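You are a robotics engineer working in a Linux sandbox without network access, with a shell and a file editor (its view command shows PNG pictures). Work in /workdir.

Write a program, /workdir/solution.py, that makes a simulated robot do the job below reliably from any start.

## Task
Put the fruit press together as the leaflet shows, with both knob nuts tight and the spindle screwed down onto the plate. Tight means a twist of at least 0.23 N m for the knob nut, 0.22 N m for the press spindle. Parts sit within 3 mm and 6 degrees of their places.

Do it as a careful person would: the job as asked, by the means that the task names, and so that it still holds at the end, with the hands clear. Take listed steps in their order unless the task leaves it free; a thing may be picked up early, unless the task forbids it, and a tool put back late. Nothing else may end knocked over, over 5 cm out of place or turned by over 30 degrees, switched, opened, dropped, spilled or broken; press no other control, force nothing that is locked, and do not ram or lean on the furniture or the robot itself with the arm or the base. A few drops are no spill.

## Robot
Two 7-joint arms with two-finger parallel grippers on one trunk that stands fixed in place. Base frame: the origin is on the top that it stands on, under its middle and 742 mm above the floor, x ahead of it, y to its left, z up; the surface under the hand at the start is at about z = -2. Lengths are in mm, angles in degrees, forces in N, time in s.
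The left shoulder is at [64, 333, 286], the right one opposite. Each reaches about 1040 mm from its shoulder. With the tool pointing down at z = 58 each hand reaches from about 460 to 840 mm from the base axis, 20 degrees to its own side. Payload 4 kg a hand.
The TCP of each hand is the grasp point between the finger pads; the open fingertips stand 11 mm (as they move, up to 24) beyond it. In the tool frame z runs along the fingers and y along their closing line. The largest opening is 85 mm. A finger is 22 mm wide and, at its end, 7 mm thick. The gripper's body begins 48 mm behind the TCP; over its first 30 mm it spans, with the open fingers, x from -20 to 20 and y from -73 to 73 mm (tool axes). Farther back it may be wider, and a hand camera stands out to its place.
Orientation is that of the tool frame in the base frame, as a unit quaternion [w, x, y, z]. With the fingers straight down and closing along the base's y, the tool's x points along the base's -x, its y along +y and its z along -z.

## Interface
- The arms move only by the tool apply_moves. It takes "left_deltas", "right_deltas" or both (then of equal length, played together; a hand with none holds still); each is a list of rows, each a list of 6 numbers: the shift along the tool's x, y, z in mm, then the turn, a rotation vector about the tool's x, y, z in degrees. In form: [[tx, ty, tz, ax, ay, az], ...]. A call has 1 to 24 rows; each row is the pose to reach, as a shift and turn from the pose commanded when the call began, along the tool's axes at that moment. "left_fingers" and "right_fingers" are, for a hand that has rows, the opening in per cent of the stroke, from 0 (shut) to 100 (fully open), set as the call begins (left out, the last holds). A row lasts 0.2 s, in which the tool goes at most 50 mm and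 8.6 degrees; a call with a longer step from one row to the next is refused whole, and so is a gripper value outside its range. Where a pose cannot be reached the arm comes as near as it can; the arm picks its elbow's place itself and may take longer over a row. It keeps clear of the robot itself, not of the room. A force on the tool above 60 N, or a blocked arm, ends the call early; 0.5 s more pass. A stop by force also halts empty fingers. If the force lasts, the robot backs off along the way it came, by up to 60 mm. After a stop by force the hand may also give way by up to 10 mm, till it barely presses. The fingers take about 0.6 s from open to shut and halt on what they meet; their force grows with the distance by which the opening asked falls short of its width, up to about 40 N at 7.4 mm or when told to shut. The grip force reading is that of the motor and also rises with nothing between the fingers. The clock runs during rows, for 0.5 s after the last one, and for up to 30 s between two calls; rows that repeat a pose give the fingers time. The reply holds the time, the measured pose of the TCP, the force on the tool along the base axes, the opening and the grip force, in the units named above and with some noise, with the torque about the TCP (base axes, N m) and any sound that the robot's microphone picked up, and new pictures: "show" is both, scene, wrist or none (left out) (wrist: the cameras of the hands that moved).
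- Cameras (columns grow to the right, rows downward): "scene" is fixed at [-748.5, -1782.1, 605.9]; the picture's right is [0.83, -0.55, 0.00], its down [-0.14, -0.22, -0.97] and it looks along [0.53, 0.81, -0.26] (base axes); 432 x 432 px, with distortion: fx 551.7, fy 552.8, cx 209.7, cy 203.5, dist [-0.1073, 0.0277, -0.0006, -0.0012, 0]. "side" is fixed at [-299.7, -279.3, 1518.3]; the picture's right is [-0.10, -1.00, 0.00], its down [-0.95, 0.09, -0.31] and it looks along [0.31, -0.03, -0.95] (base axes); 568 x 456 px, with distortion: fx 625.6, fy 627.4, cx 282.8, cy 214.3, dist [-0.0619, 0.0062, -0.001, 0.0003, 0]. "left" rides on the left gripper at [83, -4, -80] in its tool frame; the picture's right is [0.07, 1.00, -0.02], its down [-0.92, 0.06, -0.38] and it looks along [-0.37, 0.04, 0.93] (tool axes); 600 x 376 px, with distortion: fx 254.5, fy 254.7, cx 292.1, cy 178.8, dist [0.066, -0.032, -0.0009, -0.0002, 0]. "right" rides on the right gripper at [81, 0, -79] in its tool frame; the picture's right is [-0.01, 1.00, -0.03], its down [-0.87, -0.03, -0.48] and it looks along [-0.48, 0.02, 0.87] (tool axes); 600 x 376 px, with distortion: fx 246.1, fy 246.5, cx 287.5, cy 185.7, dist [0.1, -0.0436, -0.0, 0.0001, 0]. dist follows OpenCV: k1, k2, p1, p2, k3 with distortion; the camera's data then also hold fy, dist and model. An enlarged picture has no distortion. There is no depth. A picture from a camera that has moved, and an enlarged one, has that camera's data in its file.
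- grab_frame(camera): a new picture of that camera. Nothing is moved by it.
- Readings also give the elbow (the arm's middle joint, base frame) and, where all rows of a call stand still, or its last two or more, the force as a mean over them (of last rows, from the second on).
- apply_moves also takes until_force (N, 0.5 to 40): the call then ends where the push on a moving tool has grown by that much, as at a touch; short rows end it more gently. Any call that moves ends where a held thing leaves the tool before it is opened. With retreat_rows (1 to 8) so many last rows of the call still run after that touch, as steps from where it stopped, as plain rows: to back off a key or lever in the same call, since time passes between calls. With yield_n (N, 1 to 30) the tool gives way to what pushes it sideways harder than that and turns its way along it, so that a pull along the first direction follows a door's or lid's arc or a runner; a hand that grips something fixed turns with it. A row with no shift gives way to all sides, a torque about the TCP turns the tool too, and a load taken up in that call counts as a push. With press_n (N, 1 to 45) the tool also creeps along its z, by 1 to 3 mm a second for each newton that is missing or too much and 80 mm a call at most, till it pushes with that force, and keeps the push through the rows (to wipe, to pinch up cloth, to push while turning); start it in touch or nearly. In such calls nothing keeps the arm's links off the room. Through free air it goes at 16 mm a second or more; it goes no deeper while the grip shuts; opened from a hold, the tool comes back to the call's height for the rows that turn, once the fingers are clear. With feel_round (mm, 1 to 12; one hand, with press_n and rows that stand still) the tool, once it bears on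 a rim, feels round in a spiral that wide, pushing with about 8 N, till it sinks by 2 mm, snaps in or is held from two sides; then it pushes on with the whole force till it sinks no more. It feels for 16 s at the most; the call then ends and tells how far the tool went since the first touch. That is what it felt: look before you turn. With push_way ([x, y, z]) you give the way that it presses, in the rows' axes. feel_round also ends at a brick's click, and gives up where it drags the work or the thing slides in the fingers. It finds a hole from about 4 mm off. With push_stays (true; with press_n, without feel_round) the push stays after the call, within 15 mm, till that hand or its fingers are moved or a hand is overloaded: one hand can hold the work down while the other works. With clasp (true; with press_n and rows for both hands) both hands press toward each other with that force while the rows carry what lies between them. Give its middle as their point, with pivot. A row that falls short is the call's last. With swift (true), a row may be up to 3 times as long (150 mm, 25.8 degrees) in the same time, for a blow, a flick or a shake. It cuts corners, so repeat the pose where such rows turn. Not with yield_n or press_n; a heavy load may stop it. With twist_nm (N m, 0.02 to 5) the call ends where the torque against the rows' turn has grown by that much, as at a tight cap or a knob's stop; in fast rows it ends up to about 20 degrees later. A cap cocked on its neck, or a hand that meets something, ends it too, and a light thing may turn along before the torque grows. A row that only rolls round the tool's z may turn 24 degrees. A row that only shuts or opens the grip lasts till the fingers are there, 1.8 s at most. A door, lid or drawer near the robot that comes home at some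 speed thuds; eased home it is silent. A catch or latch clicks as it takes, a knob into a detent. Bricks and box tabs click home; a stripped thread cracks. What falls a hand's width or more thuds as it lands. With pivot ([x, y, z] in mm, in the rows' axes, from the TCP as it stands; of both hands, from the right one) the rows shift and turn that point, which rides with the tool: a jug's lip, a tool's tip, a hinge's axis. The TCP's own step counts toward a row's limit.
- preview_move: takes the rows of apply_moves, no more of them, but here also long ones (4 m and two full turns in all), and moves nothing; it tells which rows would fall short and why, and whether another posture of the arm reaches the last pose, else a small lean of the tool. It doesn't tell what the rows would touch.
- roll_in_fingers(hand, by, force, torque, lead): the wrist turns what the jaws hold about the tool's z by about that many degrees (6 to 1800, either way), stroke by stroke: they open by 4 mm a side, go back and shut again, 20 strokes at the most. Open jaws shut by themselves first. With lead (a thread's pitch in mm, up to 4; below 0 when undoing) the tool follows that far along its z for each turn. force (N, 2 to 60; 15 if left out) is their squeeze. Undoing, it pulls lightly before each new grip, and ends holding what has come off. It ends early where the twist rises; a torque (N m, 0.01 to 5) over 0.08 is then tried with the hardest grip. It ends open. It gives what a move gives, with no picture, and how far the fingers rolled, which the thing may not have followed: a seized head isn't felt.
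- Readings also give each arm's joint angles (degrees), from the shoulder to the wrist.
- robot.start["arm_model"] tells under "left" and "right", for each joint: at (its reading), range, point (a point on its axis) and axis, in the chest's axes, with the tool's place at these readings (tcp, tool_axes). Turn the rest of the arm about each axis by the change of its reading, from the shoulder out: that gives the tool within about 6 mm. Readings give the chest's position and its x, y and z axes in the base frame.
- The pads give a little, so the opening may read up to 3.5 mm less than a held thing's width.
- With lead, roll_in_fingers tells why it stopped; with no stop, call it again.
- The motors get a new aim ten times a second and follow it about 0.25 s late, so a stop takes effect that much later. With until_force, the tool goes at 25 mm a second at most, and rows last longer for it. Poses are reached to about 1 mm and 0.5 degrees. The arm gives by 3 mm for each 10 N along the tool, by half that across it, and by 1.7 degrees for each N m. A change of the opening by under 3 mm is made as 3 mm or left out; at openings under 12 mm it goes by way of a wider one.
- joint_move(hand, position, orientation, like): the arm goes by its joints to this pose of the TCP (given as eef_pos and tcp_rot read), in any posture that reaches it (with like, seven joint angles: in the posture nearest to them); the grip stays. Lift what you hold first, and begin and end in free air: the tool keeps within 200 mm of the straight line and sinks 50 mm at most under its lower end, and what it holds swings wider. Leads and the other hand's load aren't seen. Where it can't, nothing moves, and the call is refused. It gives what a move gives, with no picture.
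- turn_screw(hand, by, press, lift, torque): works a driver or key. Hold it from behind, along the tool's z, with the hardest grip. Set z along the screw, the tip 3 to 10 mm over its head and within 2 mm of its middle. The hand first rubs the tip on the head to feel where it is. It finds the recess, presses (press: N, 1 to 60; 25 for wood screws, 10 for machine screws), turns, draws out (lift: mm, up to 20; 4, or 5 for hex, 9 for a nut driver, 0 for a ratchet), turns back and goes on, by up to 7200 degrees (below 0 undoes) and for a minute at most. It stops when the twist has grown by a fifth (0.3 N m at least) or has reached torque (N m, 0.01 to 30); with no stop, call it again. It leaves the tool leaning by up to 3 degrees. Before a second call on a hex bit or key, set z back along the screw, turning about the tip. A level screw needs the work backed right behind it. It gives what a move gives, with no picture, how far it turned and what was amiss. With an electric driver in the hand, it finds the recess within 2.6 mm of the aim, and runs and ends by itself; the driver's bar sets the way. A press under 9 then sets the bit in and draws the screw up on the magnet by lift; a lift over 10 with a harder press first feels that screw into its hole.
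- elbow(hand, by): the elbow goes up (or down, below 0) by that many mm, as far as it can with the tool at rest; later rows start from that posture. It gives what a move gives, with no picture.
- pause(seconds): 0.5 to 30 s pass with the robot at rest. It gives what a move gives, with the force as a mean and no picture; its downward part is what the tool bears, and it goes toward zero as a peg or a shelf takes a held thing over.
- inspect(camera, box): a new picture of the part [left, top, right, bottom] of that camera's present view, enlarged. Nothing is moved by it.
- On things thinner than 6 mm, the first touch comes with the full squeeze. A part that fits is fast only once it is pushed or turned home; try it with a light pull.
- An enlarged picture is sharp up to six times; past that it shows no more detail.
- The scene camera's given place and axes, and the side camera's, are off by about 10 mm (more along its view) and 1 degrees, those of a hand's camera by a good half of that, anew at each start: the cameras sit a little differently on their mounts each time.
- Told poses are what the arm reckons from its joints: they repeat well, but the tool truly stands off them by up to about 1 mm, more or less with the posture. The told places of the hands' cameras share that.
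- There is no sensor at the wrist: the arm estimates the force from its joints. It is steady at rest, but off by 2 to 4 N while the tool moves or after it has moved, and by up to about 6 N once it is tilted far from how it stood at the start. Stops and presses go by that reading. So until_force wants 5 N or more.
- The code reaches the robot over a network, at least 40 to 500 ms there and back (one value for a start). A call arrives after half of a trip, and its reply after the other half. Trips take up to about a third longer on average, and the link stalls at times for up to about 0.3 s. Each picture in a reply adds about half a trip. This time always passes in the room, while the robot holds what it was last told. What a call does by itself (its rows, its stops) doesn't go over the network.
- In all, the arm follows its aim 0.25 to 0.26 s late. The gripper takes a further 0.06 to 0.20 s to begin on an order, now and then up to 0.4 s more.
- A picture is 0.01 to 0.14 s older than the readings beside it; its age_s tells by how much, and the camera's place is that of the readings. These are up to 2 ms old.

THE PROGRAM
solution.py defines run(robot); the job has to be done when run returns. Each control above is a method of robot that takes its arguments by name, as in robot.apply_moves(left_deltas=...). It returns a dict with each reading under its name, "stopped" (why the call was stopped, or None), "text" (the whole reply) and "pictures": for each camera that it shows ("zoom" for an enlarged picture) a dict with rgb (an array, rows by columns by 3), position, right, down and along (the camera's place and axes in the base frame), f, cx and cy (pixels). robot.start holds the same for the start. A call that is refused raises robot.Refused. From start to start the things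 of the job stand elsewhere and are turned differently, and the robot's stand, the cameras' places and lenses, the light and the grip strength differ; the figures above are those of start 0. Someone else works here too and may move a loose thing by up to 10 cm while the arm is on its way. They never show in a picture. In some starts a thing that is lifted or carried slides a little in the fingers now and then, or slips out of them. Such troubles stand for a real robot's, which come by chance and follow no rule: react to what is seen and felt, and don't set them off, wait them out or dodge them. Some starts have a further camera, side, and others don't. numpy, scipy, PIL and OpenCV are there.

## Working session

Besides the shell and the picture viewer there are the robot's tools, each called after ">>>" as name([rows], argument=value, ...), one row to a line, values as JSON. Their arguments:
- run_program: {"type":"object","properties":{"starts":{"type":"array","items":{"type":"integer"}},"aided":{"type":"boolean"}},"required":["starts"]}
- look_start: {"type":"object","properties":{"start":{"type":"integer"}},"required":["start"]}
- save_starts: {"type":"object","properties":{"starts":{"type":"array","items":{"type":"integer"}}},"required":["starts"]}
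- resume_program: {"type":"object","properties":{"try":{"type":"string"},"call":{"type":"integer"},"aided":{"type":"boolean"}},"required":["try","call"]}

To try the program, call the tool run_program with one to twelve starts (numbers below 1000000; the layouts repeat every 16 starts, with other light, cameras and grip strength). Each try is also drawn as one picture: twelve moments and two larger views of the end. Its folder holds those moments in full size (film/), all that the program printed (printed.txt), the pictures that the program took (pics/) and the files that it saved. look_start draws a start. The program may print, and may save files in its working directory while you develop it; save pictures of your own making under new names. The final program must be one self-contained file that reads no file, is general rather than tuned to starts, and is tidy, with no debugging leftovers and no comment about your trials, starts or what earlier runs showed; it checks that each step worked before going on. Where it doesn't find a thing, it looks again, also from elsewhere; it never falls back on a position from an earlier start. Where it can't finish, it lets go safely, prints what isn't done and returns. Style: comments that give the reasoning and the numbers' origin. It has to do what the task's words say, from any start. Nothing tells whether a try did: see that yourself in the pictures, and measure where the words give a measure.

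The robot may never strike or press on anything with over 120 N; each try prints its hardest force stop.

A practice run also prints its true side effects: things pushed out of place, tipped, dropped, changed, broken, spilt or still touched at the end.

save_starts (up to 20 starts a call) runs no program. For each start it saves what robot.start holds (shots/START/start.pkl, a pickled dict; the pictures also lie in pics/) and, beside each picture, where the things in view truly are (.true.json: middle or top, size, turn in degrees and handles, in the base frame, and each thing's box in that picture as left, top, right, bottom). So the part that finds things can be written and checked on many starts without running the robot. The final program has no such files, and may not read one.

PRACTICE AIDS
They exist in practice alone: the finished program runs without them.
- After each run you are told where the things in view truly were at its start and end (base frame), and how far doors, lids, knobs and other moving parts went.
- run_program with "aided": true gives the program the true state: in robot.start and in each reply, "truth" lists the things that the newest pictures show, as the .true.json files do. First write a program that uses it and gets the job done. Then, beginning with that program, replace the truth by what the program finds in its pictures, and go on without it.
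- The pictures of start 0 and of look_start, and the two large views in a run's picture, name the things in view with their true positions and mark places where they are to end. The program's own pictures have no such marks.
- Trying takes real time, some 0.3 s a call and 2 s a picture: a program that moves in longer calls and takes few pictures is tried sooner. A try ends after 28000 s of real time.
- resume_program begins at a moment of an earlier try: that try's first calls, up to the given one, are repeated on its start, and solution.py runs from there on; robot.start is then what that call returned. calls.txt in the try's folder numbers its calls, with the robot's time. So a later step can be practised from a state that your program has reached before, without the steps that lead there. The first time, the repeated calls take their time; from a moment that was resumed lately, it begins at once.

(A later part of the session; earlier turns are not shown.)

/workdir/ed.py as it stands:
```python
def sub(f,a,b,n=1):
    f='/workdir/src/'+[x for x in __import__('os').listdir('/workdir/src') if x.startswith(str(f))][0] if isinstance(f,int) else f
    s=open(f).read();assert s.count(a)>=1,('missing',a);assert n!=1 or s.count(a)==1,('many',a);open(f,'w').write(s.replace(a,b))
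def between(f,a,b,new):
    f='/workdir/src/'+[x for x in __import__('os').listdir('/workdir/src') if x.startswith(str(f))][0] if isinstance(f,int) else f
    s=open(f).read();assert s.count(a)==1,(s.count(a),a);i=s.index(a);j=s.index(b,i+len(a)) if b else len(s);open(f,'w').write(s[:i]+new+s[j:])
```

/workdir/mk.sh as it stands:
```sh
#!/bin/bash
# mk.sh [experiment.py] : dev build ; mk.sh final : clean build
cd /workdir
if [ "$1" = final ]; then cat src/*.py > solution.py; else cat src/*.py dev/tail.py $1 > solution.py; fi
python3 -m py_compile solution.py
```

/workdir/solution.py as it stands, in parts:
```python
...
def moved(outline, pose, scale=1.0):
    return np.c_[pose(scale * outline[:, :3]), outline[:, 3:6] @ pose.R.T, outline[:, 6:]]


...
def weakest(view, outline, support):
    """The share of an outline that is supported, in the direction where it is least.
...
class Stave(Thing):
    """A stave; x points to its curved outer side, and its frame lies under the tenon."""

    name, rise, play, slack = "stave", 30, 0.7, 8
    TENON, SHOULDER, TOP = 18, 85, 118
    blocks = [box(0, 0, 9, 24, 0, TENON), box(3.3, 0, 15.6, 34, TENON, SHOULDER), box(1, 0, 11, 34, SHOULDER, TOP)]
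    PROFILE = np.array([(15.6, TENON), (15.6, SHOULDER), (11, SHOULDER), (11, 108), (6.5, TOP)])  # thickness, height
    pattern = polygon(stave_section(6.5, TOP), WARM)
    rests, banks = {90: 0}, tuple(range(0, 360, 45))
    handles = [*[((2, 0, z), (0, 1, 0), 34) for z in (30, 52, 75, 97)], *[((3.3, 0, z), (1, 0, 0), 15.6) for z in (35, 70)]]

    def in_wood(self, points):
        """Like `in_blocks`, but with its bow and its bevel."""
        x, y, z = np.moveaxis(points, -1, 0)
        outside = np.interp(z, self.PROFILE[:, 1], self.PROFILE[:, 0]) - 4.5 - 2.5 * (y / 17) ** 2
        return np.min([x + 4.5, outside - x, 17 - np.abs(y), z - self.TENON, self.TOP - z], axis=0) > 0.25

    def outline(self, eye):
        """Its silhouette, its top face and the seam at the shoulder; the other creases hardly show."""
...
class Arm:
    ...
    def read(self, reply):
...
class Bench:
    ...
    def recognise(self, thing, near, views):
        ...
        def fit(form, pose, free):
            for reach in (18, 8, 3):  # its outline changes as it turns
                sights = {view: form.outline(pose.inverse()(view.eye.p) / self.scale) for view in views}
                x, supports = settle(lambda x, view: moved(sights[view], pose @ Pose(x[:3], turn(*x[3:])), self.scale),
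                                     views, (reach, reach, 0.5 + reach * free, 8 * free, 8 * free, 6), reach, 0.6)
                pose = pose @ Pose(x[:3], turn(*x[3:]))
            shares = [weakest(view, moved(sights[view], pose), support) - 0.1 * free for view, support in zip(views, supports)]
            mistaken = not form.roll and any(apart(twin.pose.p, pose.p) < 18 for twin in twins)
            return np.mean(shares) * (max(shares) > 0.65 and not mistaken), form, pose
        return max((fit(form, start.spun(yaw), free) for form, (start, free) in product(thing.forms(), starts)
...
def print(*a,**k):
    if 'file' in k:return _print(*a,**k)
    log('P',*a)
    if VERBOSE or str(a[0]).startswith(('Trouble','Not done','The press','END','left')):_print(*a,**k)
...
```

>>> run_program(starts=[83,98,100,103,106,109,111], aided=true)

```text
start 83: the program ran to its end; ended at 2150 s after 1069 calls; force stops 0; side effects: none; picture: runs/081_start83/film.png
truly, at the start (base frame, mm): stave ring middle [328.0, 536.0, 8.0], turned -80.0 degrees; stave middle [126.0, 158.0, 59.0], turned 90.0 degrees; stave middle [126.0, 109.0, 59.0], turned 90.0 degrees; stave middle [126.0, 60.0, 59.0], turned 90.0 degrees; stave middle [125.0, 12.0, 59.0], turned 90.0 degrees; stave middle [187.0, 158.0, 59.0], turned -91.0 degrees; stave middle [187.0, 109.0, 59.0], turned -90.0 degrees; stave middle [187.0, 60.0, 59.0], turned -90.0 degrees; stave middle [186.0, 11.0, 59.0], turned -90.0 degrees; iron hoop middle [198.0, -107.0, 8.0], turned -79.0 degrees; pressing plate middle [388.0, 660.0, 47.0], turned -96.0 degrees; cross beam middle [120.0, 592.0, 13.0], turned -99.0 degrees; knob nut middle [199.0, 781.0, 6.0], turned -71.0 degrees; knob nut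 middle [311.0, 777.0, 6.0], turned -99.0 degrees; press spindle middle [468.0, 46.0, 50.0], turned 52.0 degrees; spindle block middle [468.0, 46.0, 17.0], turned -77.0 degrees
truly, at the end (base frame, mm): stave ring middle [354.0, 281.0, 34.0], turned -93.0 degrees; stave middle [290.0, 285.0, 85.0], turned 88.0 degrees; stave middle [304.0, 245.0, 85.0], turned 132.0 degrees; stave middle [380.0, 242.0, 85.0], turned -138.0 degrees; stave middle [341.0, 228.0, 85.0], turned 176.0 degrees; stave middle [396.0, 279.0, 85.0], turned -93.0 degrees; stave middle [383.0, 318.0, 85.0], turned -48.0 degrees; stave middle [307.0, 321.0, 85.0], turned 43.0 degrees; stave middle [345.0, 335.0, 85.0], turned -3.0 degrees; iron hoop middle [344.0, 283.0, 122.0], turned -21.0 degrees; pressing plate middle [344.0, 281.0, 95.0], turned -159.0 degrees; cross beam middle [344.0, 281.0, 177.0], turned 88.0 degrees; knob nut middle [348.0, 382.0, 194.0], turned 52.0 degrees; knob nut middle [339.0, 181.0, 194.0], turned -20.0 degrees; press spindle middle [344.0, 281.0, 193.0], turned -99.0 degrees; leaflet middle [629.0, 350.0, 137.0], turned -88.0 degrees
Trouble with the stave ring: the stave ring has to be looked for
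Trouble with the plate: the pressing plate slipped out of the fingers
The press spindle is tight at 0.43 N m.
END ring:0.8/0 stave8:1.6/1 hoop:2.1/1 plate:0.5/0 beam:0.7/0 nut2:1.0/0 spindle:1.0/0

start 98: the program ran to its end; ended at 1956 s after 1172 calls; force stops 0; side effects: none; picture: runs/081_start98/film.png
truly, at the start (base frame, mm): stave ring middle [361.0, 482.0, 10.0], turned -93.0 degrees; stave middle [199.0, 136.0, 59.0], turned 47.0 degrees; stave middle [166.0, 101.0, 59.0], turned 47.0 degrees; stave middle [133.0, 66.0, 59.0], turned 50.0 degrees; stave middle [100.0, 31.0, 59.0], turned 42.0 degrees; stave middle [242.0, 95.0, 59.0], turned -133.0 degrees; stave middle [209.0, 60.0, 59.0], turned -133.0 degrees; stave middle [176.0, 25.0, 59.0], turned -133.0 degrees; stave middle [144.0, -10.0, 59.0], turned -133.0 degrees; iron hoop middle [334.0, -195.0, 9.0], turned -114.0 degrees; pressing plate middle [521.0, 636.0, 48.0], turned -102.0 degrees; cross beam middle [194.0, 442.0, 14.0], turned -97.0 degrees; knob nut middle [238.0, 705.0, 8.0], turned -90.0 degrees; knob nut middle [430.0, 670.0, 8.0], turned -83.0 degrees; press spindle middle [498.0, -45.0, 51.0], turned 33.0 degrees; spindle block middle [498.0, -45.0, 19.0], turned -115.0 degrees
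truly, at the end (base frame, mm): stave ring middle [397.0, 212.0, 35.0], turned -99.0 degrees; stave middle [395.0, 266.0, 85.0], turned -9.0 degrees; stave middle [355.0, 256.0, 85.0], turned 36.0 degrees; stave middle [334.0, 223.0, 85.0], turned 81.0 degrees; stave middle [344.0, 183.0, 85.0], turned 126.0 degrees; stave middle [418.0, 172.0, 85.0], turned -144.0 degrees; stave middle [429.0, 245.0, 85.0], turned -53.0 degrees; stave middle [439.0, 205.0, 85.0], turned -98.0 degrees; stave middle [378.0, 162.0, 85.0], turned 171.0 degrees; iron hoop middle [387.0, 213.0, 121.0], turned 18.0 degrees; pressing plate middle [386.0, 214.0, 95.0], turned -173.0 degrees; cross beam middle [386.0, 214.0, 175.0], turned 81.0 degrees; knob nut middle [370.0, 117.0, 191.0], turned 157.0 degrees; knob nut middle [401.0, 312.0, 191.0], turned -174.0 degrees; press spindle middle [386.0, 214.0, 191.0], turned 137.0 degrees; leaflet middle [709.0, 259.0, 126.0], turned -98.0 degrees
The press spindle is tight at 0.69 N m.
END ring:1.1/0 stave8:1.3/0 hoop:1.8/1 plate:0.3/0 beam:0.3/0 nut2:0.5/0 spindle:0.9/0

start 100: the program ran to its end; ended at 2372 s after 1219 calls; force stops 0; side effects: none; picture: runs/081_start100/film.png
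truly, at the start (base frame, mm): stave ring middle [606.0, -631.0, 10.0], turned -62.0 degrees; stave middle [197.0, -514.0, 60.0], turned 131.0 degrees; stave middle [228.0, -550.0, 60.0], turned 131.0 degrees; stave middle [259.0, -586.0, 60.0], turned 131.0 degrees; stave middle [291.0, -622.0, 60.0], turned 131.0 degrees; stave middle [242.0, -475.0, 60.0], turned -49.0 degrees; stave middle [273.0, -511.0, 60.0], turned -49.0 degrees; stave middle [305.0, -547.0, 60.0], turned -49.0 degrees; stave middle [336.0, -584.0, 60.0], turned -49.0 degrees; iron hoop middle [247.0, -42.0, 10.0], turned -10.0 degrees; pressing plate middle [146.0, 89.0, 49.0], turned -25.0 degrees; cross beam middle [121.0, -203.0, 15.0], turned -50.0 degrees; knob nut middle [115.0, -4.0, 8.0], turned -67.0 degrees; knob nut middle [69.0, 43.0, 8.0], turned -64.0 degrees; press spindle middle [538.0, -379.0, 51.0], turned 144.0 degrees; leaflet middle [560.0, -97.0, 125.0], turned -44.0 degrees
truly, at the end (base frame, mm): stave ring middle [336.0, -254.0, 35.0], turned -55.0 degrees; stave middle [379.0, -269.0, 85.0], turned -100.0 degrees; stave middle [318.0, -311.0, 85.0], turned 170.0 degrees; stave middle [284.0, -289.0, 85.0], turned 125.0 degrees; stave middle [357.0, -303.0, 85.0], turned -145.0 degrees; stave middle [370.0, -230.0, 85.0], turned -57.0 degrees; stave middle [337.0, -208.0, 85.0], turned -10.0 degrees; stave middle [276.0, -250.0, 85.0], turned 79.0 degrees; stave middle [298.0, -216.0, 85.0], turned 35.0 degrees; iron hoop middle [326.0, -259.0, 121.0], turned -51.0 degrees; pressing plate middle [327.0, -261.0, 95.0], turned -91.0 degrees; cross beam middle [328.0, -259.0, 175.0], turned -55.0 degrees; knob nut middle [383.0, -341.0, 191.0], turned -81.0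 degrees; knob nut middle [271.0, -179.0, 191.0], turned -5.0 degrees; press spindle middle [328.0, -259.0, 191.0], turned 2.0 degrees; leaflet middle [560.0, -97.0, 125.0], turned -44.0 degrees
The press spindle is tight at 0.47 N m.
END ring:0.5/0 stave8:1.1/1 hoop:1.3/0 plate:1.3/0 beam:1.3/0 nut2:0.5/0 spindle:1.5/0

start 103: the program ran to its end; ended at 1991 s after 1008 calls; force stops 0; side effects: none; picture: runs/081_start103/film.png
truly, at the start (base frame, mm): stave ring middle [352.0, 54.0, 9.0], turned -104.0 degrees; stave middle [177.0, -310.0, 58.0], turned 141.0 degrees; stave middle [214.0, -340.0, 58.0], turned 141.0 degrees; stave middle [250.0, -370.0, 58.0], turned 141.0 degrees; stave middle [287.0, -400.0, 58.0], turned 141.0 degrees; stave middle [214.0, -264.0, 58.0], turned -39.0 degrees; stave middle [251.0, -294.0, 58.0], turned -39.0 degrees; stave middle [288.0, -324.0, 58.0], turned -39.0 degrees; stave middle [325.0, -354.0, 58.0], turned -39.0 degrees; iron hoop middle [323.0, -559.0, 9.0], turned -64.0 degrees; pressing plate middle [318.0, 266.0, 47.0], turned -96.0 degrees; cross beam middle [126.0, -34.0, 13.0], turned -69.0 degrees; knob nut middle [136.0, 201.0, 7.0], turned -50.0 degrees; knob nut middle [188.0, 212.0, 7.0], turned -121.0 degrees; press spindle middle [441.0, -430.0, 49.0], turned -33.0 degrees; spindle block middle [441.0, -430.0, 18.0], turned -113.0 degrees
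truly, at the end (base frame, mm): stave ring middle [396.0, -156.0, 34.0], turned -81.0 degrees; stave middle [395.0, -209.0, 83.0], turned -170.0 degrees; stave middle [438.0, -149.0, 84.0], turned -80.0 degrees; stave middle [429.0, -188.0, 83.0], turned -124.0 degrees; stave middle [355.0, -200.0, 83.0], turned 144.0 degrees; stave middle [377.0, -106.0, 83.0], turned 9.0 degrees; stave middle [334.0, -166.0, 83.0], turned 99.0 degrees; stave middle [416.0, -115.0, 83.0], turned -36.0 degrees; stave middle [343.0, -127.0, 83.0], turned 54.0 degrees; iron hoop middle [385.0, -157.0, 119.0], turned 4.0 degrees; pressing plate middle [385.0, -157.0, 93.0], turned -143.0 degrees; cross beam middle [385.0, -158.0, 173.0], turned -80.0 degrees; knob nut middle [368.0, -61.0, 189.0], turned 133.0 degrees; knob nut middle [401.0, -254.0, 189.0], turned -49.0 degrees; press spindle middle [385.0, -158.0, 188.0], turned 21.0 degrees; leaflet middle [632.0, -96.0, 136.0], turned -79.0 degrees
The press spindle is tight at 0.41 N m.
END ring:0.9/0 stave8:1.7/0 hoop:0.8/0 plate:1.0/0 beam:0.4/0 nut2:0.7/0 spindle:0.3/0

start 106: the program ran to its end; ended at 2267 s after 1103 calls; force stops 0; side effects: none; picture: runs/081_start106/film.png
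truly, at the start (base frame, mm): stave ring middle [293.0, 86.0, 2.0], turned -84.0 degrees; stave middle [179.0, -367.0, 50.0], turned 101.0 degrees; stave middle [188.0, -413.0, 50.0], turned 101.0 degrees; stave middle [197.0, -459.0, 50.0], turned 101.0 degrees; stave middle [205.0, -505.0, 50.0], turned 101.0 degrees; stave middle [237.0, -356.0, 50.0], turned -82.0 degrees; stave middle [245.0, -402.0, 50.0], turned -79.0 degrees; stave middle [254.0, -448.0, 50.0], turned -79.0 degrees; stave middle [263.0, -494.0, 50.0], turned -79.0 degrees; iron hoop middle [474.0, -624.0, 1.0], turned -103.0 degrees; pressing plate middle [478.0, -325.0, 39.0], turned -67.0 degrees; cross beam middle [120.0, -21.0, 6.0], turned -96.0 degrees; knob nut middle [162.0, 224.0, -1.0], turned -103.0 degrees; knob nut middle [74.0, 185.0, -1.0], turned -109.0 degrees; press spindle middle [313.0, 264.0, 41.0], turned -52.0 degrees; leaflet middle [604.0, 14.0, 119.0], turned -91.0 degrees
truly, at the end (base frame, mm): stave ring middle [365.0, -143.0, 26.0], turned -79.0 degrees; stave middle [345.0, -95.0, 75.0], turned 11.0 degrees; stave middle [406.0, -136.0, 75.0], turned -80.0 degrees; stave middle [327.0, -188.0, 75.0], turned 146.0 degrees; stave middle [365.0, -196.0, 75.0], turned -169.0 degrees; stave middle [304.0, -156.0, 75.0], turned 102.0 degrees; stave middle [384.0, -102.0, 75.0], turned -34.0 degrees; stave middle [398.0, -174.0, 75.0], turned -124.0 degrees; stave middle [312.0, -117.0, 75.0], turned 56.0 degrees; iron hoop middle [354.0, -145.0, 110.0], turned -28.0 degrees; pressing plate middle [356.0, -144.0, 85.0], turned -98.0 degrees; cross beam middle [356.0, -145.0, 163.0], turned -79.0 degrees; knob nut middle [373.0, -240.0, 179.0], turned 112.0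 degrees; knob nut middle [338.0, -50.0, 179.0], turned 91.0 degrees; press spindle middle [356.0, -145.0, 178.0], turned 70.0 degrees; leaflet middle [604.0, 14.0, 119.0], turned -91.0 degrees
The press spindle is tight at 0.34 N m.
END ring:0.7/0 stave8:2.0/0 hoop:1.4/1 plate:1.1/0 beam:1.1/0 nut2:0.9/0 spindle:1.1/0

start 109: the program ran to its end; ended at 1824 s after 943 calls; force stops 0; side effects: none; picture: runs/081_start109/film.png
truly, at the start (base frame, mm): stave ring middle [611.0, 359.0, 8.0], turned -158.0 degrees; stave middle [151.0, 300.0, 57.0], turned 70.0 degrees; stave middle [135.0, 256.0, 57.0], turned 70.0 degrees; stave middle [119.0, 211.0, 57.0], turned 70.0 degrees; stave middle [103.0, 167.0, 57.0], turned 73.0 degrees; stave middle [206.0, 280.0, 57.0], turned -110.0 degrees; stave middle [190.0, 236.0, 57.0], turned -110.0 degrees; stave middle [174.0, 191.0, 57.0], turned -110.0 degrees; stave middle [158.0, 147.0, 57.0], turned -110.0 degrees; iron hoop middle [116.0, -191.0, 8.0], turned -171.0 degrees; pressing plate middle [679.0, 495.0, 46.0], turned -103.0 degrees; cross beam middle [405.0, 526.0, 12.0], turned -143.0 degrees; knob nut middle [591.0, 575.0, 6.0], turned -139.0 degrees; knob nut middle [582.0, 687.0, 6.0], turned -178.0 degrees; press spindle middle [314.0, 67.0, 48.0], turned -64.0 degrees; spindle block middle [314.0, 67.0, 17.0], turned -166.0 degrees
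truly, at the end (base frame, mm): stave ring middle [430.0, 192.0, 33.0], turned -131.0 degrees; stave middle [383.0, 233.0, 82.0], turned 49.0 degrees; stave middle [456.0, 239.0, 82.0], turned -40.0 degrees; stave middle [461.0, 165.0, 82.0], turned -131.0 degrees; stave middle [388.0, 160.0, 82.0], turned 140.0 degrees; stave middle [426.0, 147.0, 82.0], turned -175.0 degrees; stave middle [370.0, 196.0, 82.0], turned 95.0 degrees; stave middle [474.0, 203.0, 82.0], turned -85.0 degrees; stave middle [418.0, 252.0, 82.0], turned 4.0 degrees; iron hoop middle [423.0, 199.0, 118.0], turned -91.0 degrees; pressing plate middle [423.0, 199.0, 92.0], turned -141.0 degrees; cross beam middle [423.0, 199.0, 171.0], turned -130.0 degrees; knob nut middle [359.0, 125.0, 187.0], turned 34.0 degrees; knob nut middle [485.0, 273.0, 187.0], turned 38.0 degrees; press spindle middle [423.0, 199.0, 187.0], turned -16.0 degrees; spindle block middle [314.0, 67.0, 17.0], turned -166.0 degrees
Trouble with stave 1: the left hand did not arrive (out of reach)
Trouble with drop 12: the cross beam has to be looked for
Trouble with the beam: the cross beam slipped out of the fingers
The press spindle is tight at 0.39 N m.
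END ring:0.4/0 stave8:1.6/1 hoop:0.8/0 plate:1.2/0 beam:1.1/0 nut2:0.9/0 spindle:0.8/0

start 111: the program ran to its end; ended at 2040 s after 1026 calls; force stops 0; side effects: none; picture: runs/081_start111/film.png
truly, at the start (base frame, mm): stave ring middle [332.0, 83.0, 7.0], turned -69.0 degrees; stave middle [261.0, -326.0, 58.0], turned 80.0 degrees; stave middle [257.0, -375.0, 58.0], turned 87.0 degrees; stave middle [252.0, -425.0, 58.0], turned 85.0 degrees; stave middle [248.0, -474.0, 58.0], turned 85.0 degrees; stave middle [323.0, -331.0, 58.0], turned -95.0 degrees; stave middle [318.0, -381.0, 58.0], turned -95.0 degrees; stave middle [314.0, -430.0, 58.0], turned -95.0 degrees; stave middle [310.0, -480.0, 58.0], turned -99.0 degrees; iron hoop middle [459.0, -599.0, 6.0], turned -93.0 degrees; pressing plate middle [440.0, -395.0, 46.0], turned -85.0 degrees; cross beam middle [164.0, 18.0, 11.0], turned -73.0 degrees; knob nut middle [42.0, 185.0, 4.0], turned -73.0 degrees; knob nut middle [211.0, 229.0, 4.0], turned -77.0 degrees; press spindle middle [304.0, 265.0, 49.0], turned 104.0 degrees; leaflet middle [607.0, -147.0, 131.0], turned -74.0 degrees
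truly, at the end (base frame, mm): stave ring middle [365.0, -136.0, 32.0], turned -80.0 degrees; stave middle [345.0, -84.0, 84.0], turned 10.0 degrees; stave middle [300.0, -148.0, 84.0], turned 101.0 degrees; stave middle [323.0, -183.0, 84.0], turned 146.0 degrees; stave middle [364.0, -192.0, 84.0], turned -170.0 degrees; stave middle [408.0, -129.0, 85.0], turned -78.0 degrees; stave middle [400.0, -169.0, 84.0], turned -125.0 degrees; stave middle [385.0, -93.0, 84.0], turned -35.0 degrees; stave middle [310.0, -107.0, 84.0], turned 54.0 degrees; iron hoop middle [354.0, -139.0, 121.0], turned 4.0 degrees; pressing plate middle [355.0, -138.0, 95.0], turned -55.0 degrees; cross beam middle [354.0, -138.0, 178.0], turned -80.0 degrees; knob nut middle [336.0, -37.0, 195.0], turned 72.0 degrees; knob nut middle [372.0, -238.0, 195.0], turned -179.0 degrees; press spindle middle [354.0, -138.0, 194.0], turned 61.0 degrees; leaflet middle [607.0, -147.0, 131.0], turned -74.0 degrees
Trouble with knob nut 2: the knob nut slipped out of the fingers
The press spindle is tight at 0.50 N m.
END ring:0.9/0 stave8:1.5/1 hoop:1.7/0 plate:1.0/0 beam:0.6/0 nut2:0.3/0 spindle:0.6/0
```

```bash
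cd /workdir && for r in runs/081_*; do echo -n "${r##*_} "; grep "REC [0-9]* [23] " $r/log.txt | sed -E 's/.*REC [0-9]+ ([23]) [a-z]+ ([a-z]+) ([0-9.]+) roll ([0-9]+).*/\2\1:\3\/\4/' | tr '\n' ' '; grep " P The knob" $r/log.txt | awk '{printf $(NF-2)" "}'; echo; done; grep -n -B9 -A3 "did not arrive" runs/081_start109/log.txt | cut -c1-260; sed -n '/def follow/,/def trim/p' src/70_arm.py
```

```text
start100 nut2:0.96/0 nut2:0.91/0 nut3:0.95/180 nut3:0.92/90 nut3:0.94/0 0.55 0.50 
start103 nut2:0.89/0 nut2:0.87/0 nut3:0.91/0 0.52 0.51 
start106 nut2:0.84/0 nut2:0.91/0 nut3:0.84/0 0.51 0.60 
start109 nut2:0.95/0 nut2:0.96/0 nut3:0.96/0 0.68 0.54 
start111 nut2:0.89/0 nut2:0.89/0 nut3:0.95/180 nut3:0.90/0 0.75 0.60 
start83 nut2:0.93/0 nut2:0.95/0 nut3:0.94/180 nut3:0.93/90 nut3:0.93/0 0.55 0.58 
start98 plate3:0.73/0 nut2:0.95/0 nut2:0.93/0 nut3:0.96/0 0.54 0.63 
72-[68 200s] CHECKPOINT stave1 68
73-[68 200s] STEP stave 1
74-[68 200s] TAKE stave [156.96 297.5    1.74] left cost 28.2 grip [  0.94  -9.71 106.01] yaw -90 tilt -48
75-[69 208s]     apply l (10, [22.2, -0.9, -251.1, 0.0, 0.0, 0.0])  -> [417.0, 194.3, 372.3] F [-0.5, 0.1, -4.3] Tz -0.16 op 25.2 0.1 q3 2.4 q7 -74.5  
76-[70 212s]     joint l   -> [170.0, 304.0, 371.8] F [1.3, 1.3, -1.3] Tz -0.14 op 25.2 0.1 q3 5.1 q7 -24.1  
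77-[71 216s]     apply l (15, [143.3, -10.9, 131.1, 0.0, 0.0, 0.0]) {'left_fingers': 24.0} -> [159.4, 306.6, 177.5] F [-1.7, -0.5, -0.2] Tz 0.16 op 19.9 0.1 q3 2.5 q7 -7.5  
78-[72 216s]   fit 13 stave  0.95 191 x [ 3.51 -0.63 -0.11  0.    0.    1.78] at [153.91 299.34   1.63] yaw 160.8 lean 0.0  TRUE-fit [-0.1, -0.3, -0.4] tilt 0
79-[73 218s]     apply l (8, [24.3, -3.8, 21.0, -1.3, -0.0, -1.2]) {'until_force': 12} -> [157.2, 308.5, 155.7] F [1.0, 0.4, 0.0] Tz -0.07 op 19.9 0.2 q3 3.0 q7 -4.9  ["left hand out of reach, approached as far as the arm can: row 6 (row 6: the arm would meet 
80-[74 219s]     apply l (4, [7.5, -1.0, 6.8, -0.7, 0.1, -0.6]) {'until_force': 12} -> [157.2, 308.6, 155.7] F [1.6, 0.7, 0.5] Tz -0.14 op 19.9 0.0 q3 3.1 q7 -4.8  ["left hand out of reach, approached as far as the arm can: row 2 (row 2: the arm would meet the
81:[74 219s] P Trouble with stave 1: the left hand did not arrive (out of reach)
82-[75 221s]     apply l (4, [0.0, 0.0, 0.0, 0.0, 0.0, 0.0]) {'left_fingers': 32.8} -> [157.2, 308.5, 155.7] F [1.6, 0.6, 0.4] Tz -0.13 op 28.0 0.1 q3 3.1 q7 -4.8  
83-[76 224s]     apply l (13, [-51.9, -0.0, -46.9, 0.0, 0.0, 0.0])  -> [157.5, 308.4, 225.9] F [-1.7, 1.6, -1.6] Tz 0.23 op 28.0 0.0 q3 17.9 q7 -7.7  
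84-[76 224s] TAKE stave [123.12 209.33   1.74] left cost 11.8 grip [  0.94   5.31 109.21] yaw 90 tilt -24
    def follow(self, poses, opening=None, **options):
        """Plays poses as rows. Returns why the robot stopped early, or None."""
        if opening is not None:
            options[self.name + "_fingers"] = float(np.clip(100 * opening / STROKE, 0, 100))
        for first in range(0, len(poses), 24):
            part = poses[first:first + 24]
            reply = self.robot.apply_moves(**{self.name + "_deltas": self.rows(part)}, **options)
            if self.note(reply, None if "press_n" in options else part[-1]):
                return reply["stopped"]
        return None

    def roll(self, angle, step, pitch=0.0, **options):
        """Turns about the tool's own axis, following a thread of that pitch."""
        angles = np.linspace(0, angle, 1 + int(np.ceil(abs(angle) / step)))[1:]
        return self.follow([self.aim @ upright(pitch * a / 360 * UP, a) for a in angles], **options)

    def go(self, goal, step=45.0, **options):
        """A straight move through free air."""
        stopped = self.follow(self.way(goal, step) + [goal], **options)
        if not stopped and np.linalg.norm(self.pose.p - goal.p) > 2.5:
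            self.aim = self.pose  # a stop or a press has left the robot's aim off its pose
            stopped = self.follow(self.way(goal, step) + [goal], **options)
        if stopped or np.linalg.norm(self.pose.p - goal.p) > 4:
            self.aim = self.pose
            raise Trouble(f"the {self.name} hand did not arrive ({stopped or 'out of reach'})")

    def trim(self, goal, within=0.4):
```

```bash
cd /workdir && ./mk.sh final && awk 'length>125{print FILENAME": "FNR": "length}' solution.py; python3 -m pyflakes solution.py 2>&1 | head; python3 - <<'E'
import ast,re,collections
s=open('solution.py').read();t=ast.parse(s)
names=[n.name for n in ast.walk(t) if isinstance(n,(ast.FunctionDef,ast.ClassDef))]+[a.asname or a.name for n in ast.walk(t) if isinstance(n,(ast.Import,ast.ImportFrom)) for a in n.names]+[x.id for n in ast.walk(t) if isinstance(n,ast.Assign) for g in n.targets for x in ast.walk(g) if isinstance(x,ast.Name)]
print([n for n in set(names) if len(re.findall(r'\b'+n+r'\b',s))<2])
E
wc -l solution.py; sed -n 1,32p solution.py; grep -n -i "open(\|trial\|start [0-9]\|earlier run" solution.py
```

```text
solution.py: 623: 126
solution.py: 1306: 127
python3.13: No module named pyflakes
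['__matmul__', '__call__']
2242 solution.py
"""Puts the fruit press together in the leaflet's order: stave ring, staves, hoop, pressing plate,
cross beam, knob nuts, spindle.

The fixed cameras are too far off for fits of a millimetre, so all is seen with those on the hands.
A survey calibrates them and finds each part by its outline. That outline is fitted again in close
pictures before the part is taken, while it is held and after it has been set in; so one that has
been moved, has slid or has fallen is noticed, and fetched anew. Seats and threads are checked by
force, and tightness by the twist.
"""

from collections import Counter, namedtuple
from contextlib import contextmanager
from copy import copy
from functools import lru_cache, partial
from itertools import product

import cv2
import numpy as np
from scipy import fft
from scipy.ndimage import distance_transform_edt, gaussian_filter, label
from scipy.optimize import least_squares, linear_sum_assignment
from scipy.spatial import Delaunay, KDTree
from scipy.spatial.transform import Rotation

UP = np.array([0.0, 0.0, 1.0])


class Trouble(Exception):
    """A step did not work; the message tells what was seen or felt."""


# ------------------------------------------------------------------------------ geometry
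```

```bash
cd /workdir && sed -n '623p;1306p' solution.py && python3 - <<'E'
from ed import *
sub(60,'''    handles = [*[((2, 0, z), (0, 1, 0), 34) for z in (30, 52, 75, 97)], *[((3.3''','''    handles = [*[((2, 0, z), (0, 1, 0), 34) for z in (30, 52, 75, 97)],
               *[((3.3''')
sub(80,'''            shares = [weakest(view, moved(sights[view], pose), support) - 0.1 * free for view, support in zip(views, supports)]
''','''            shares = [weakest(view, moved(sights[view], pose), support) - 0.1 * free
                      for view, support in zip(views, supports)]
''')
E
./mk.sh final && awk 'length>125' solution.py && cp solution.py final2.py && rm -rf src_bak7 && cp -r src src_bak7 && python3 -c "import solution" && md5sum solution.py
```

```text
                grip = self.pinch(slanted(11, yaw, tilt) + max(0, 13.7 + abs(tilt) / 8 - point[2]) * UP, yaw, tilt, width, 16)
            shares = [weakest(view, moved(sights[view], pose), support) - 0.1 * free for view, support in zip(views, supports)]
                grip = self.pinch(slanted(11, yaw, tilt) + max(0, 13.7 + abs(tilt) / 8 - point[2]) * UP, yaw, tilt, width, 16)
ee6f9c18ef0f9ab1401382531e01e559  solution.py
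```

>>> run_program(starts=[2008,2009,2010,2011,2012,2013,2014,2015])

```text
start 2008: the program ran to its end; ended at 1720 s after 918 calls; force stops 0; side effects: none; picture: runs/082_start2008/film.png
truly, at the start (base frame, mm): stave ring middle [322.0, 58.0, 3.0], turned -86.0 degrees; stave middle [230.0, -349.0, 51.0], turned 84.0 degrees; stave middle [225.0, -395.0, 51.0], turned 84.0 degrees; stave middle [221.0, -441.0, 51.0], turned 80.0 degrees; stave middle [216.0, -487.0, 51.0], turned 84.0 degrees; stave middle [288.0, -355.0, 51.0], turned -96.0 degrees; stave middle [283.0, -401.0, 51.0], turned -96.0 degrees; stave middle [278.0, -447.0, 51.0], turned -96.0 degrees; stave middle [274.0, -493.0, 51.0], turned -96.0 degrees; iron hoop middle [414.0, -638.0, 3.0], turned -47.0 degrees; pressing plate middle [336.0, 247.0, 40.0], turned -30.0 degrees; cross beam middle [108.0, 28.0, 7.0], turned -80.0 degrees; knob nut middle [214.0, 224.0, 1.0], turned -53.0 degrees; knob nut middle [301.0, 355.0, 1.0], turned -95.0 degrees; press spindle middle [409.0, -445.0, 42.0], turned 148.0 degrees; stave rack middle [252.0, -421.0, 3.0], turned -96.0 degrees
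truly, at the end (base frame, mm): stave ring middle [366.0, -159.0, 27.0], turned -82.0 degrees; stave middle [349.0, -109.0, 76.0], turned 8.0 degrees; stave middle [406.0, -153.0, 76.0], turned -82.0 degrees; stave middle [306.0, -167.0, 76.0], turned 98.0 degrees; stave middle [363.0, -210.0, 76.0], turned -172.0 degrees; stave middle [396.0, -191.0, 76.0], turned -127.0 degrees; stave middle [325.0, -200.0, 76.0], turned 143.0 degrees; stave middle [387.0, -119.0, 76.0], turned -37.0 degrees; stave middle [316.0, -129.0, 76.0], turned 53.0 degrees; iron hoop middle [356.0, -160.0, 110.0], turned 22.0 degrees; pressing plate middle [357.0, -161.0, 85.0], turned -56.0 degrees; cross beam middle [356.0, -160.0, 162.0], turned -82.0 degrees; knob nut middle [368.0, -254.0, 178.0], turned 146.0 degrees; knob nut middle [342.0, -66.0, 178.0], turned 170.0 degrees; press spindle middle [356.0, -160.0, 178.0], turned 37.0 degrees; leaflet middle [613.0, -226.0, 126.0], turned -97.0 degrees
The knob nut is tight at 0.68 N m.
The knob nut is tight at 0.65 N m.
The press spindle is tight at 0.39 N m.
The press is put together and tight.

start 2009: the program ran to its end; ended at 1783 s after 920 calls; force stops 0; side effects: none; picture: runs/082_start2009/film.png
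truly, at the start (base frame, mm): stave ring middle [379.0, 36.0, 3.0], turned -91.0 degrees; stave middle [176.0, -386.0, 53.0], turned 125.0 degrees; stave middle [204.0, -426.0, 53.0], turned 125.0 degrees; stave middle [233.0, -466.0, 53.0], turned 125.0 degrees; stave middle [261.0, -506.0, 53.0], turned 125.0 degrees; stave middle [226.0, -351.0, 53.0], turned -55.0 degrees; stave middle [254.0, -391.0, 53.0], turned -55.0 degrees; stave middle [282.0, -431.0, 53.0], turned -55.0 degrees; stave middle [310.0, -471.0, 53.0], turned -55.0 degrees; iron hoop middle [329.0, -674.0, 2.0], turned -105.0 degrees; pressing plate middle [377.0, -381.0, 42.0], turned -69.0 degrees; cross beam middle [198.0, 20.0, 7.0], turned -88.0 degrees; knob nut middle [96.0, 177.0, 0.0], turned -120.0 degrees; knob nut middle [225.0, 289.0, 0.0], turned -86.0 degrees; press spindle middle [463.0, 188.0, 44.0], turned -138.0 degrees; leaflet middle [617.0, -234.0, 123.0], turned -95.0 degrees
truly, at the end (base frame, mm): stave ring middle [373.0, -186.0, 28.0], turned -89.0 degrees; stave middle [363.0, -240.0, 79.0], turned -179.0 degrees; stave middle [416.0, -185.0, 79.0], turned -89.0 degrees; stave middle [401.0, -224.0, 79.0], turned -134.0 degrees; stave middle [325.0, -225.0, 79.0], turned 136.0 degrees; stave middle [309.0, -187.0, 79.0], turned 91.0 degrees; stave middle [400.0, -147.0, 79.0], turned -44.0 degrees; stave middle [324.0, -149.0, 79.0], turned 45.0 degrees; stave middle [361.0, -132.0, 79.0], turned 2.0 degrees; iron hoop middle [363.0, -187.0, 116.0], turned -22.0 degrees; pressing plate middle [363.0, -187.0, 89.0], turned -49.0 degrees; cross beam middle [362.0, -186.0, 171.0], turned -89.0 degrees; knob nut middle [360.0, -86.0, 188.0], turned 129.0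 degrees; knob nut middle [364.0, -287.0, 188.0], turned -163.0 degrees; press spindle middle [362.0, -186.0, 187.0], turned -121.0 degrees; leaflet middle [617.0, -234.0, 123.0], turned -95.0 degrees
Trouble with the plate: the pressing plate has to be looked for
The knob nut is tight at 0.54 N m.
The knob nut is tight at 0.67 N m.
The press spindle is tight at 0.45 N m.
The press is put together and tight.

start 2010: the program ran to its end; ended at 2132 s after 1057 calls; force stops 0; side effects: none; picture: runs/082_start2010/film.png
truly, at the start (base frame, mm): stave ring middle [293.0, 86.0, 2.0], turned -84.0 degrees; stave middle [179.0, -367.0, 50.0], turned 101.0 degrees; stave middle [188.0, -413.0, 50.0], turned 101.0 degrees; stave middle [197.0, -459.0, 50.0], turned 101.0 degrees; stave middle [205.0, -505.0, 50.0], turned 101.0 degrees; stave middle [237.0, -356.0, 50.0], turned -82.0 degrees; stave middle [245.0, -402.0, 50.0], turned -79.0 degrees; stave middle [254.0, -448.0, 50.0], turned -79.0 degrees; stave middle [263.0, -494.0, 50.0], turned -79.0 degrees; iron hoop middle [474.0, -624.0, 1.0], turned -103.0 degrees; pressing plate middle [478.0, -325.0, 39.0], turned -67.0 degrees; cross beam middle [120.0, -21.0, 6.0], turned -96.0 degrees; knob nut middle [162.0, 224.0, -1.0], turned -103.0 degrees; knob nut middle [74.0, 185.0, -1.0], turned -109.0 degrees; press spindle middle [313.0, 264.0, 41.0], turned -52.0 degrees; leaflet middle [604.0, 14.0, 119.0], turned -91.0 degrees
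truly, at the end (base frame, mm): stave ring middle [366.0, -143.0, 26.0], turned -80.0 degrees; stave middle [365.0, -196.0, 75.0], turned -170.0 degrees; stave middle [407.0, -136.0, 75.0], turned -79.0 degrees; stave middle [399.0, -175.0, 75.0], turned -124.0 degrees; stave middle [327.0, -188.0, 75.0], turned 145.0 degrees; stave middle [346.0, -94.0, 75.0], turned 11.0 degrees; stave middle [305.0, -154.0, 75.0], turned 100.0 degrees; stave middle [385.0, -103.0, 75.0], turned -33.0 degrees; stave middle [313.0, -116.0, 75.0], turned 55.0 degrees; iron hoop middle [356.0, -146.0, 110.0], turned 48.0 degrees; pressing plate middle [356.0, -144.0, 85.0], turned -36.0 degrees; cross beam middle [356.0, -145.0, 163.0], turned -79.0 degrees; knob nut middle [373.0, -240.0, 179.0], turned 57.0 degrees; knob nut middle [338.0, -50.0, 179.0], turned 75.0 degrees; press spindle middle [356.0, -145.0, 178.0], turned 86.0 degrees; leaflet middle [604.0, 14.0, 119.0], turned -91.0 degrees
Trouble with stave 3: the stave doesn't go in
Trouble with the beam: the cross beam has to be looked for
The knob nut is tight at 0.55 N m.
The knob nut is tight at 0.59 N m.
The press spindle is tight at 0.38 N m.
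The press is put together and tight.

start 2011: the program ran to its end; ended at 2056 s after 1155 calls; force stops 0; side effects: none; picture: runs/082_start2011/film.png
truly, at the start (base frame, mm): stave ring middle [232.0, -472.0, 5.0], turned -61.0 degrees; stave middle [191.0, -167.0, 53.0], turned 102.0 degrees; stave middle [200.0, -212.0, 53.0], turned 102.0 degrees; stave middle [209.0, -257.0, 53.0], turned 102.0 degrees; stave middle [219.0, -303.0, 53.0], turned 102.0 degrees; stave middle [247.0, -155.0, 53.0], turned -78.0 degrees; stave middle [257.0, -200.0, 53.0], turned -78.0 degrees; stave middle [266.0, -246.0, 53.0], turned -78.0 degrees; stave middle [276.0, -291.0, 53.0], turned -78.0 degrees; iron hoop middle [411.0, 219.0, 4.0], turned -39.0 degrees; pressing plate middle [364.0, 338.0, 42.0], turned -100.0 degrees; cross beam middle [127.0, 122.0, 9.0], turned -77.0 degrees; knob nut middle [167.0, 274.0, 2.0], turned -90.0 degrees; knob nut middle [111.0, 403.0, 2.0], turned -98.0 degrees; press spindle middle [437.0, -336.0, 44.0], turned 177.0 degrees; spindle block middle [437.0, -336.0, 14.0], turned -101.0 degrees
truly, at the end (base frame, mm): stave ring middle [372.0, -57.0, 29.0], turned -81.0 degrees; stave middle [332.0, -100.0, 78.0], turned 144.0 degrees; stave middle [312.0, -67.0, 78.0], turned 99.0 degrees; stave middle [321.0, -30.0, 78.0], turned 54.0 degrees; stave middle [353.0, -8.0, 78.0], turned 8.0 degrees; stave middle [370.0, -110.0, 78.0], turned -170.0 degrees; stave middle [411.0, -51.0, 78.0], turned -81.0 degrees; stave middle [402.0, -89.0, 78.0], turned -125.0 degrees; stave middle [391.0, -18.0, 78.0], turned -37.0 degrees; iron hoop middle [360.0, -59.0, 112.0], turned -46.0 degrees;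 pressing plate middle [361.0, -58.0, 87.0], turned -171.0 degrees; cross beam middle [361.0, -59.0, 165.0], turned -80.0 degrees; knob nut middle [377.0, -153.0, 180.0], turned -22.0 degrees; knob nut middle [345.0, 35.0, 180.0], turned 98.0 degrees; press spindle middle [361.0, -59.0, 180.0], turned 23.0 degrees; leaflet middle [602.0, -152.0, 130.0], turned -83.0 degrees
Trouble with the stave ring: the stave ring has to be looked for
The knob nut is tight at 0.49 N m.
The knob nut is tight at 0.66 N m.
The press spindle is tight at 0.69 N m.
The press is put together and tight.

start 2012: the program ran to its end; ended at 1568 s after 834 calls; force stops 0; side effects: none; picture: runs/082_start2012/film.png
truly, at the start (base frame, mm): stave ring middle [268.0, 15.0, 9.0], turned -57.0 degrees; stave middle [236.0, -441.0, 59.0], turned 120.0 degrees; stave middle [260.0, -482.0, 59.0], turned 116.0 degrees; stave middle [283.0, -524.0, 59.0], turned 123.0 degrees; stave middle [307.0, -566.0, 59.0], turned 120.0 degrees; stave middle [288.0, -411.0, 59.0], turned -60.0 degrees; stave middle [312.0, -453.0, 59.0], turned -60.0 degrees; stave middle [336.0, -494.0, 59.0], turned -60.0 degrees; stave middle [359.0, -536.0, 59.0], turned -60.0 degrees; iron hoop middle [497.0, -674.0, 9.0], turned -78.0 degrees; pressing plate middle [142.0, 160.0, 48.0], turned -35.0 degrees; cross beam middle [111.0, -226.0, 13.0], turned -52.0 degrees; knob nut middle [90.0, 95.0, 7.0], turned -35.0 degrees; knob nut middle [-29.0, 94.0, 7.0], turned -90.0 degrees; press spindle middle [600.0, -340.0, 50.0], turned 79.0 degrees; leaflet middle [556.0, 89.0, 136.0], turned -51.0 degrees
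truly, at the end (base frame, mm): stave ring middle [377.0, -183.0, 34.0], turned -53.0 degrees; stave middle [326.0, -221.0, 85.0], turned 126.0 degrees; stave middle [361.0, -242.0, 85.0], turned 172.0 degrees; stave middle [421.0, -197.0, 85.0], turned -98.0 degrees; stave middle [400.0, -231.0, 85.0], turned -143.0 degrees; stave middle [411.0, -158.0, 85.0], turned -53.0 degrees; stave middle [376.0, -137.0, 85.0], turned -8.0 degrees; stave middle [316.0, -182.0, 85.0], turned 81.0 degrees; stave middle [337.0, -147.0, 85.0], turned 36.0 degrees; iron hoop middle [369.0, -190.0, 120.0], turned -17.0 degrees; pressing plate middle [370.0, -190.0, 95.0], turned -60.0 degrees; cross beam middle [370.0, -190.0, 175.0], turned 126.0 degrees; knob nut middle [429.0, -269.0, 191.0], turned -107.0 degrees; knob nut middle [311.0, -110.0, 191.0], turned -147.0 degrees; press spindle middle [370.0, -190.0, 191.0], turned -60.0 degrees; leaflet middle [556.0, 89.0, 136.0], turned -51.0 degrees
Trouble with the plate: the pressing plate has to be looked for
The knob nut is tight at 0.56 N m.
The knob nut is tight at 0.57 N m.
The press spindle is tight at 0.38 N m.
The press is put together and tight.

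start 2013: the program ran to its end; ended at 1837 s after 862 calls; force stops 0; side effects: none; picture: runs/082_start2013/film.png
truly, at the start (base frame, mm): stave ring middle [611.0, 359.0, 8.0], turned -158.0 degrees; stave middle [151.0, 300.0, 57.0], turned 70.0 degrees; stave middle [135.0, 256.0, 57.0], turned 70.0 degrees; stave middle [119.0, 211.0, 57.0], turned 70.0 degrees; stave middle [103.0, 167.0, 57.0], turned 73.0 degrees; stave middle [206.0, 280.0, 57.0], turned -110.0 degrees; stave middle [190.0, 236.0, 57.0], turned -110.0 degrees; stave middle [174.0, 191.0, 57.0], turned -110.0 degrees; stave middle [158.0, 147.0, 57.0], turned -110.0 degrees; iron hoop middle [116.0, -191.0, 8.0], turned -171.0 degrees; pressing plate middle [679.0, 495.0, 46.0], turned -103.0 degrees; cross beam middle [405.0, 526.0, 12.0], turned -143.0 degrees; knob nut middle [591.0, 575.0, 6.0], turned -139.0 degrees; knob nut middle [582.0, 687.0, 6.0], turned -178.0 degrees; press spindle middle [314.0, 67.0, 48.0], turned -64.0 degrees; spindle block middle [314.0, 67.0, 17.0], turned -166.0 degrees
truly, at the end (base frame, mm): stave ring middle [430.0, 192.0, 33.0], turned -131.0 degrees; stave middle [457.0, 238.0, 82.0], turned -41.0 degrees; stave middle [462.0, 165.0, 82.0], turned -132.0 degrees; stave middle [384.0, 233.0, 82.0], turned 49.0 degrees; stave middle [425.0, 147.0, 82.0], turned -176.0 degrees; stave middle [388.0, 160.0, 82.0], turned 139.0 degrees; stave middle [370.0, 196.0, 82.0], turned 94.0 degrees; stave middle [474.0, 202.0, 82.0], turned -87.0 degrees; stave middle [419.0, 251.0, 82.0], turned 4.0 degrees; iron hoop middle [421.0, 199.0, 117.0], turned -92.0 degrees; pressing plate middle [423.0, 199.0, 92.0], turned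 -144.0 degrees; cross beam middle [423.0, 200.0, 171.0], turned -131.0 degrees; knob nut middle [359.0, 125.0, 187.0], turned 31.0 degrees; knob nut middle [485.0, 273.0, 187.0], turned -1.0 degrees; press spindle middle [423.0, 200.0, 187.0], turned -13.0 degrees; spindle block middle [314.0, 67.0, 17.0], turned -166.0 degrees
The knob nut is tight at 0.51 N m.
The knob nut is tight at 0.45 N m.
The press spindle is tight at 0.36 N m.
The press is put together and tight.

start 2014: the program ran to its end; ended at 1605 s after 870 calls; force stops 0; side effects: none; picture: runs/082_start2014/film.png
truly, at the start (base frame, mm): stave ring middle [247.0, 12.0, 5.0], turned -63.0 degrees; stave middle [329.0, -418.0, 53.0], turned 111.0 degrees; stave middle [345.0, -461.0, 53.0], turned 111.0 degrees; stave middle [361.0, -504.0, 53.0], turned 111.0 degrees; stave middle [378.0, -548.0, 53.0], turned 111.0 degrees; stave middle [383.0, -397.0, 53.0], turned -69.0 degrees; stave middle [399.0, -440.0, 53.0], turned -69.0 degrees; stave middle [415.0, -484.0, 53.0], turned -69.0 degrees; stave middle [432.0, -527.0, 53.0], turned -69.0 degrees; iron hoop middle [533.0, -665.0, 5.0], turned -76.0 degrees; pressing plate middle [125.0, 178.0, 42.0], turned -58.0 degrees; cross beam middle [126.0, -153.0, 9.0], turned -57.0 degrees; knob nut middle [82.0, 6.0, 3.0], turned -56.0 degrees; knob nut middle [44.0, 166.0, 3.0], turned -82.0 degrees; press spindle middle [531.0, -324.0, 44.0], turned 50.0 degrees; stave rack middle [380.0, -472.0, 5.0], turned -69.0 degrees
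truly, at the end (base frame, mm): stave ring middle [374.0, -192.0, 29.0], turned -55.0 degrees; stave middle [324.0, -227.0, 78.0], turned 125.0 degrees; stave middle [315.0, -188.0, 78.0], turned 80.0 degrees; stave middle [416.0, -206.0, 78.0], turned -102.0 degrees; stave middle [356.0, -247.0, 78.0], turned 170.0 degrees; stave middle [374.0, -147.0, 78.0], turned -11.0 degrees; stave middle [408.0, -168.0, 78.0], turned -55.0 degrees; stave middle [395.0, -239.0, 78.0], turned -145.0 degrees; stave middle [336.0, -156.0, 78.0], turned 35.0 degrees; iron hoop middle [365.0, -196.0, 112.0], turned -81.0 degrees; pressing plate middle [366.0, -196.0, 88.0], turned -103.0 degrees; cross beam middle [366.0, -197.0, 165.0], turned 125.0 degrees; knob nut middle [420.0, -275.0, 181.0], turned 117.0 degrees; knob nut middle [310.0, -119.0, 181.0], turned -37.0 degrees; press spindle middle [366.0, -197.0, 180.0], turned -131.0 degrees; leaflet middle [611.0, -46.0, 137.0], turned -49.0 degrees
Trouble with the hoop: the iron hoop slipped out of the fingers
The knob nut is tight at 0.58 N m.
The knob nut is tight at 0.61 N m.
The press spindle is tight at 0.51 N m.
The press is put together and tight.

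start 2015: the program ran to its end; ended at 1759 s after 930 calls; force stops 0; side effects: none; picture: runs/082_start2015/film.png
truly, at the start (base frame, mm): stave ring middle [332.0, 83.0, 7.0], turned -69.0 degrees; stave middle [261.0, -326.0, 58.0], turned 80.0 degrees; stave middle [257.0, -375.0, 58.0], turned 87.0 degrees; stave middle [252.0, -425.0, 58.0], turned 85.0 degrees; stave middle [248.0, -474.0, 58.0], turned 85.0 degrees; stave middle [323.0, -331.0, 58.0], turned -95.0 degrees; stave middle [318.0, -381.0, 58.0], turned -95.0 degrees; stave middle [314.0, -430.0, 58.0], turned -95.0 degrees; stave middle [310.0, -480.0, 58.0], turned -99.0 degrees; iron hoop middle [459.0, -599.0, 6.0], turned -93.0 degrees; pressing plate middle [440.0, -395.0, 46.0], turned -85.0 degrees; cross beam middle [164.0, 18.0, 11.0], turned -73.0 degrees; knob nut middle [42.0, 185.0, 4.0], turned -73.0 degrees; knob nut middle [211.0, 229.0, 4.0], turned -77.0 degrees; press spindle middle [304.0, 265.0, 49.0], turned 104.0 degrees; leaflet middle [607.0, -147.0, 131.0], turned -74.0 degrees
truly, at the end (base frame, mm): stave ring middle [364.0, -137.0, 32.0], turned -80.0 degrees; stave middle [344.0, -85.0, 84.0], turned 10.0 degrees; stave middle [299.0, -149.0, 84.0], turned 100.0 degrees; stave middle [322.0, -184.0, 84.0], turned 145.0 degrees; stave middle [363.0, -193.0, 84.0], turned -170.0 degrees; stave middle [407.0, -129.0, 85.0], turned -80.0 degrees; stave middle [398.0, -170.0, 84.0], turned -125.0 degrees; stave middle [385.0, -93.0, 84.0], turned -35.0 degrees; stave middle [309.0, -107.0, 84.0], turned 55.0 degrees; iron hoop middle [353.0, -138.0, 121.0], turned -23.0 degrees; pressing plate middle [355.0, -137.0, 95.0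], turned -35.0 degrees; cross beam middle [354.0, -137.0, 178.0], turned -80.0 degrees; knob nut middle [336.0, -37.0, 195.0], turned -143.0 degrees; knob nut middle [372.0, -238.0, 195.0], turned -162.0 degrees; press spindle middle [354.0, -137.0, 194.0], turned 58.0 degrees; leaflet middle [607.0, -147.0, 131.0], turned -74.0 degrees
The knob nut is tight at 0.48 N m.
The knob nut is tight at 0.58 N m.
The press spindle is tight at 0.37 N m.
The press is put together and tight.
```

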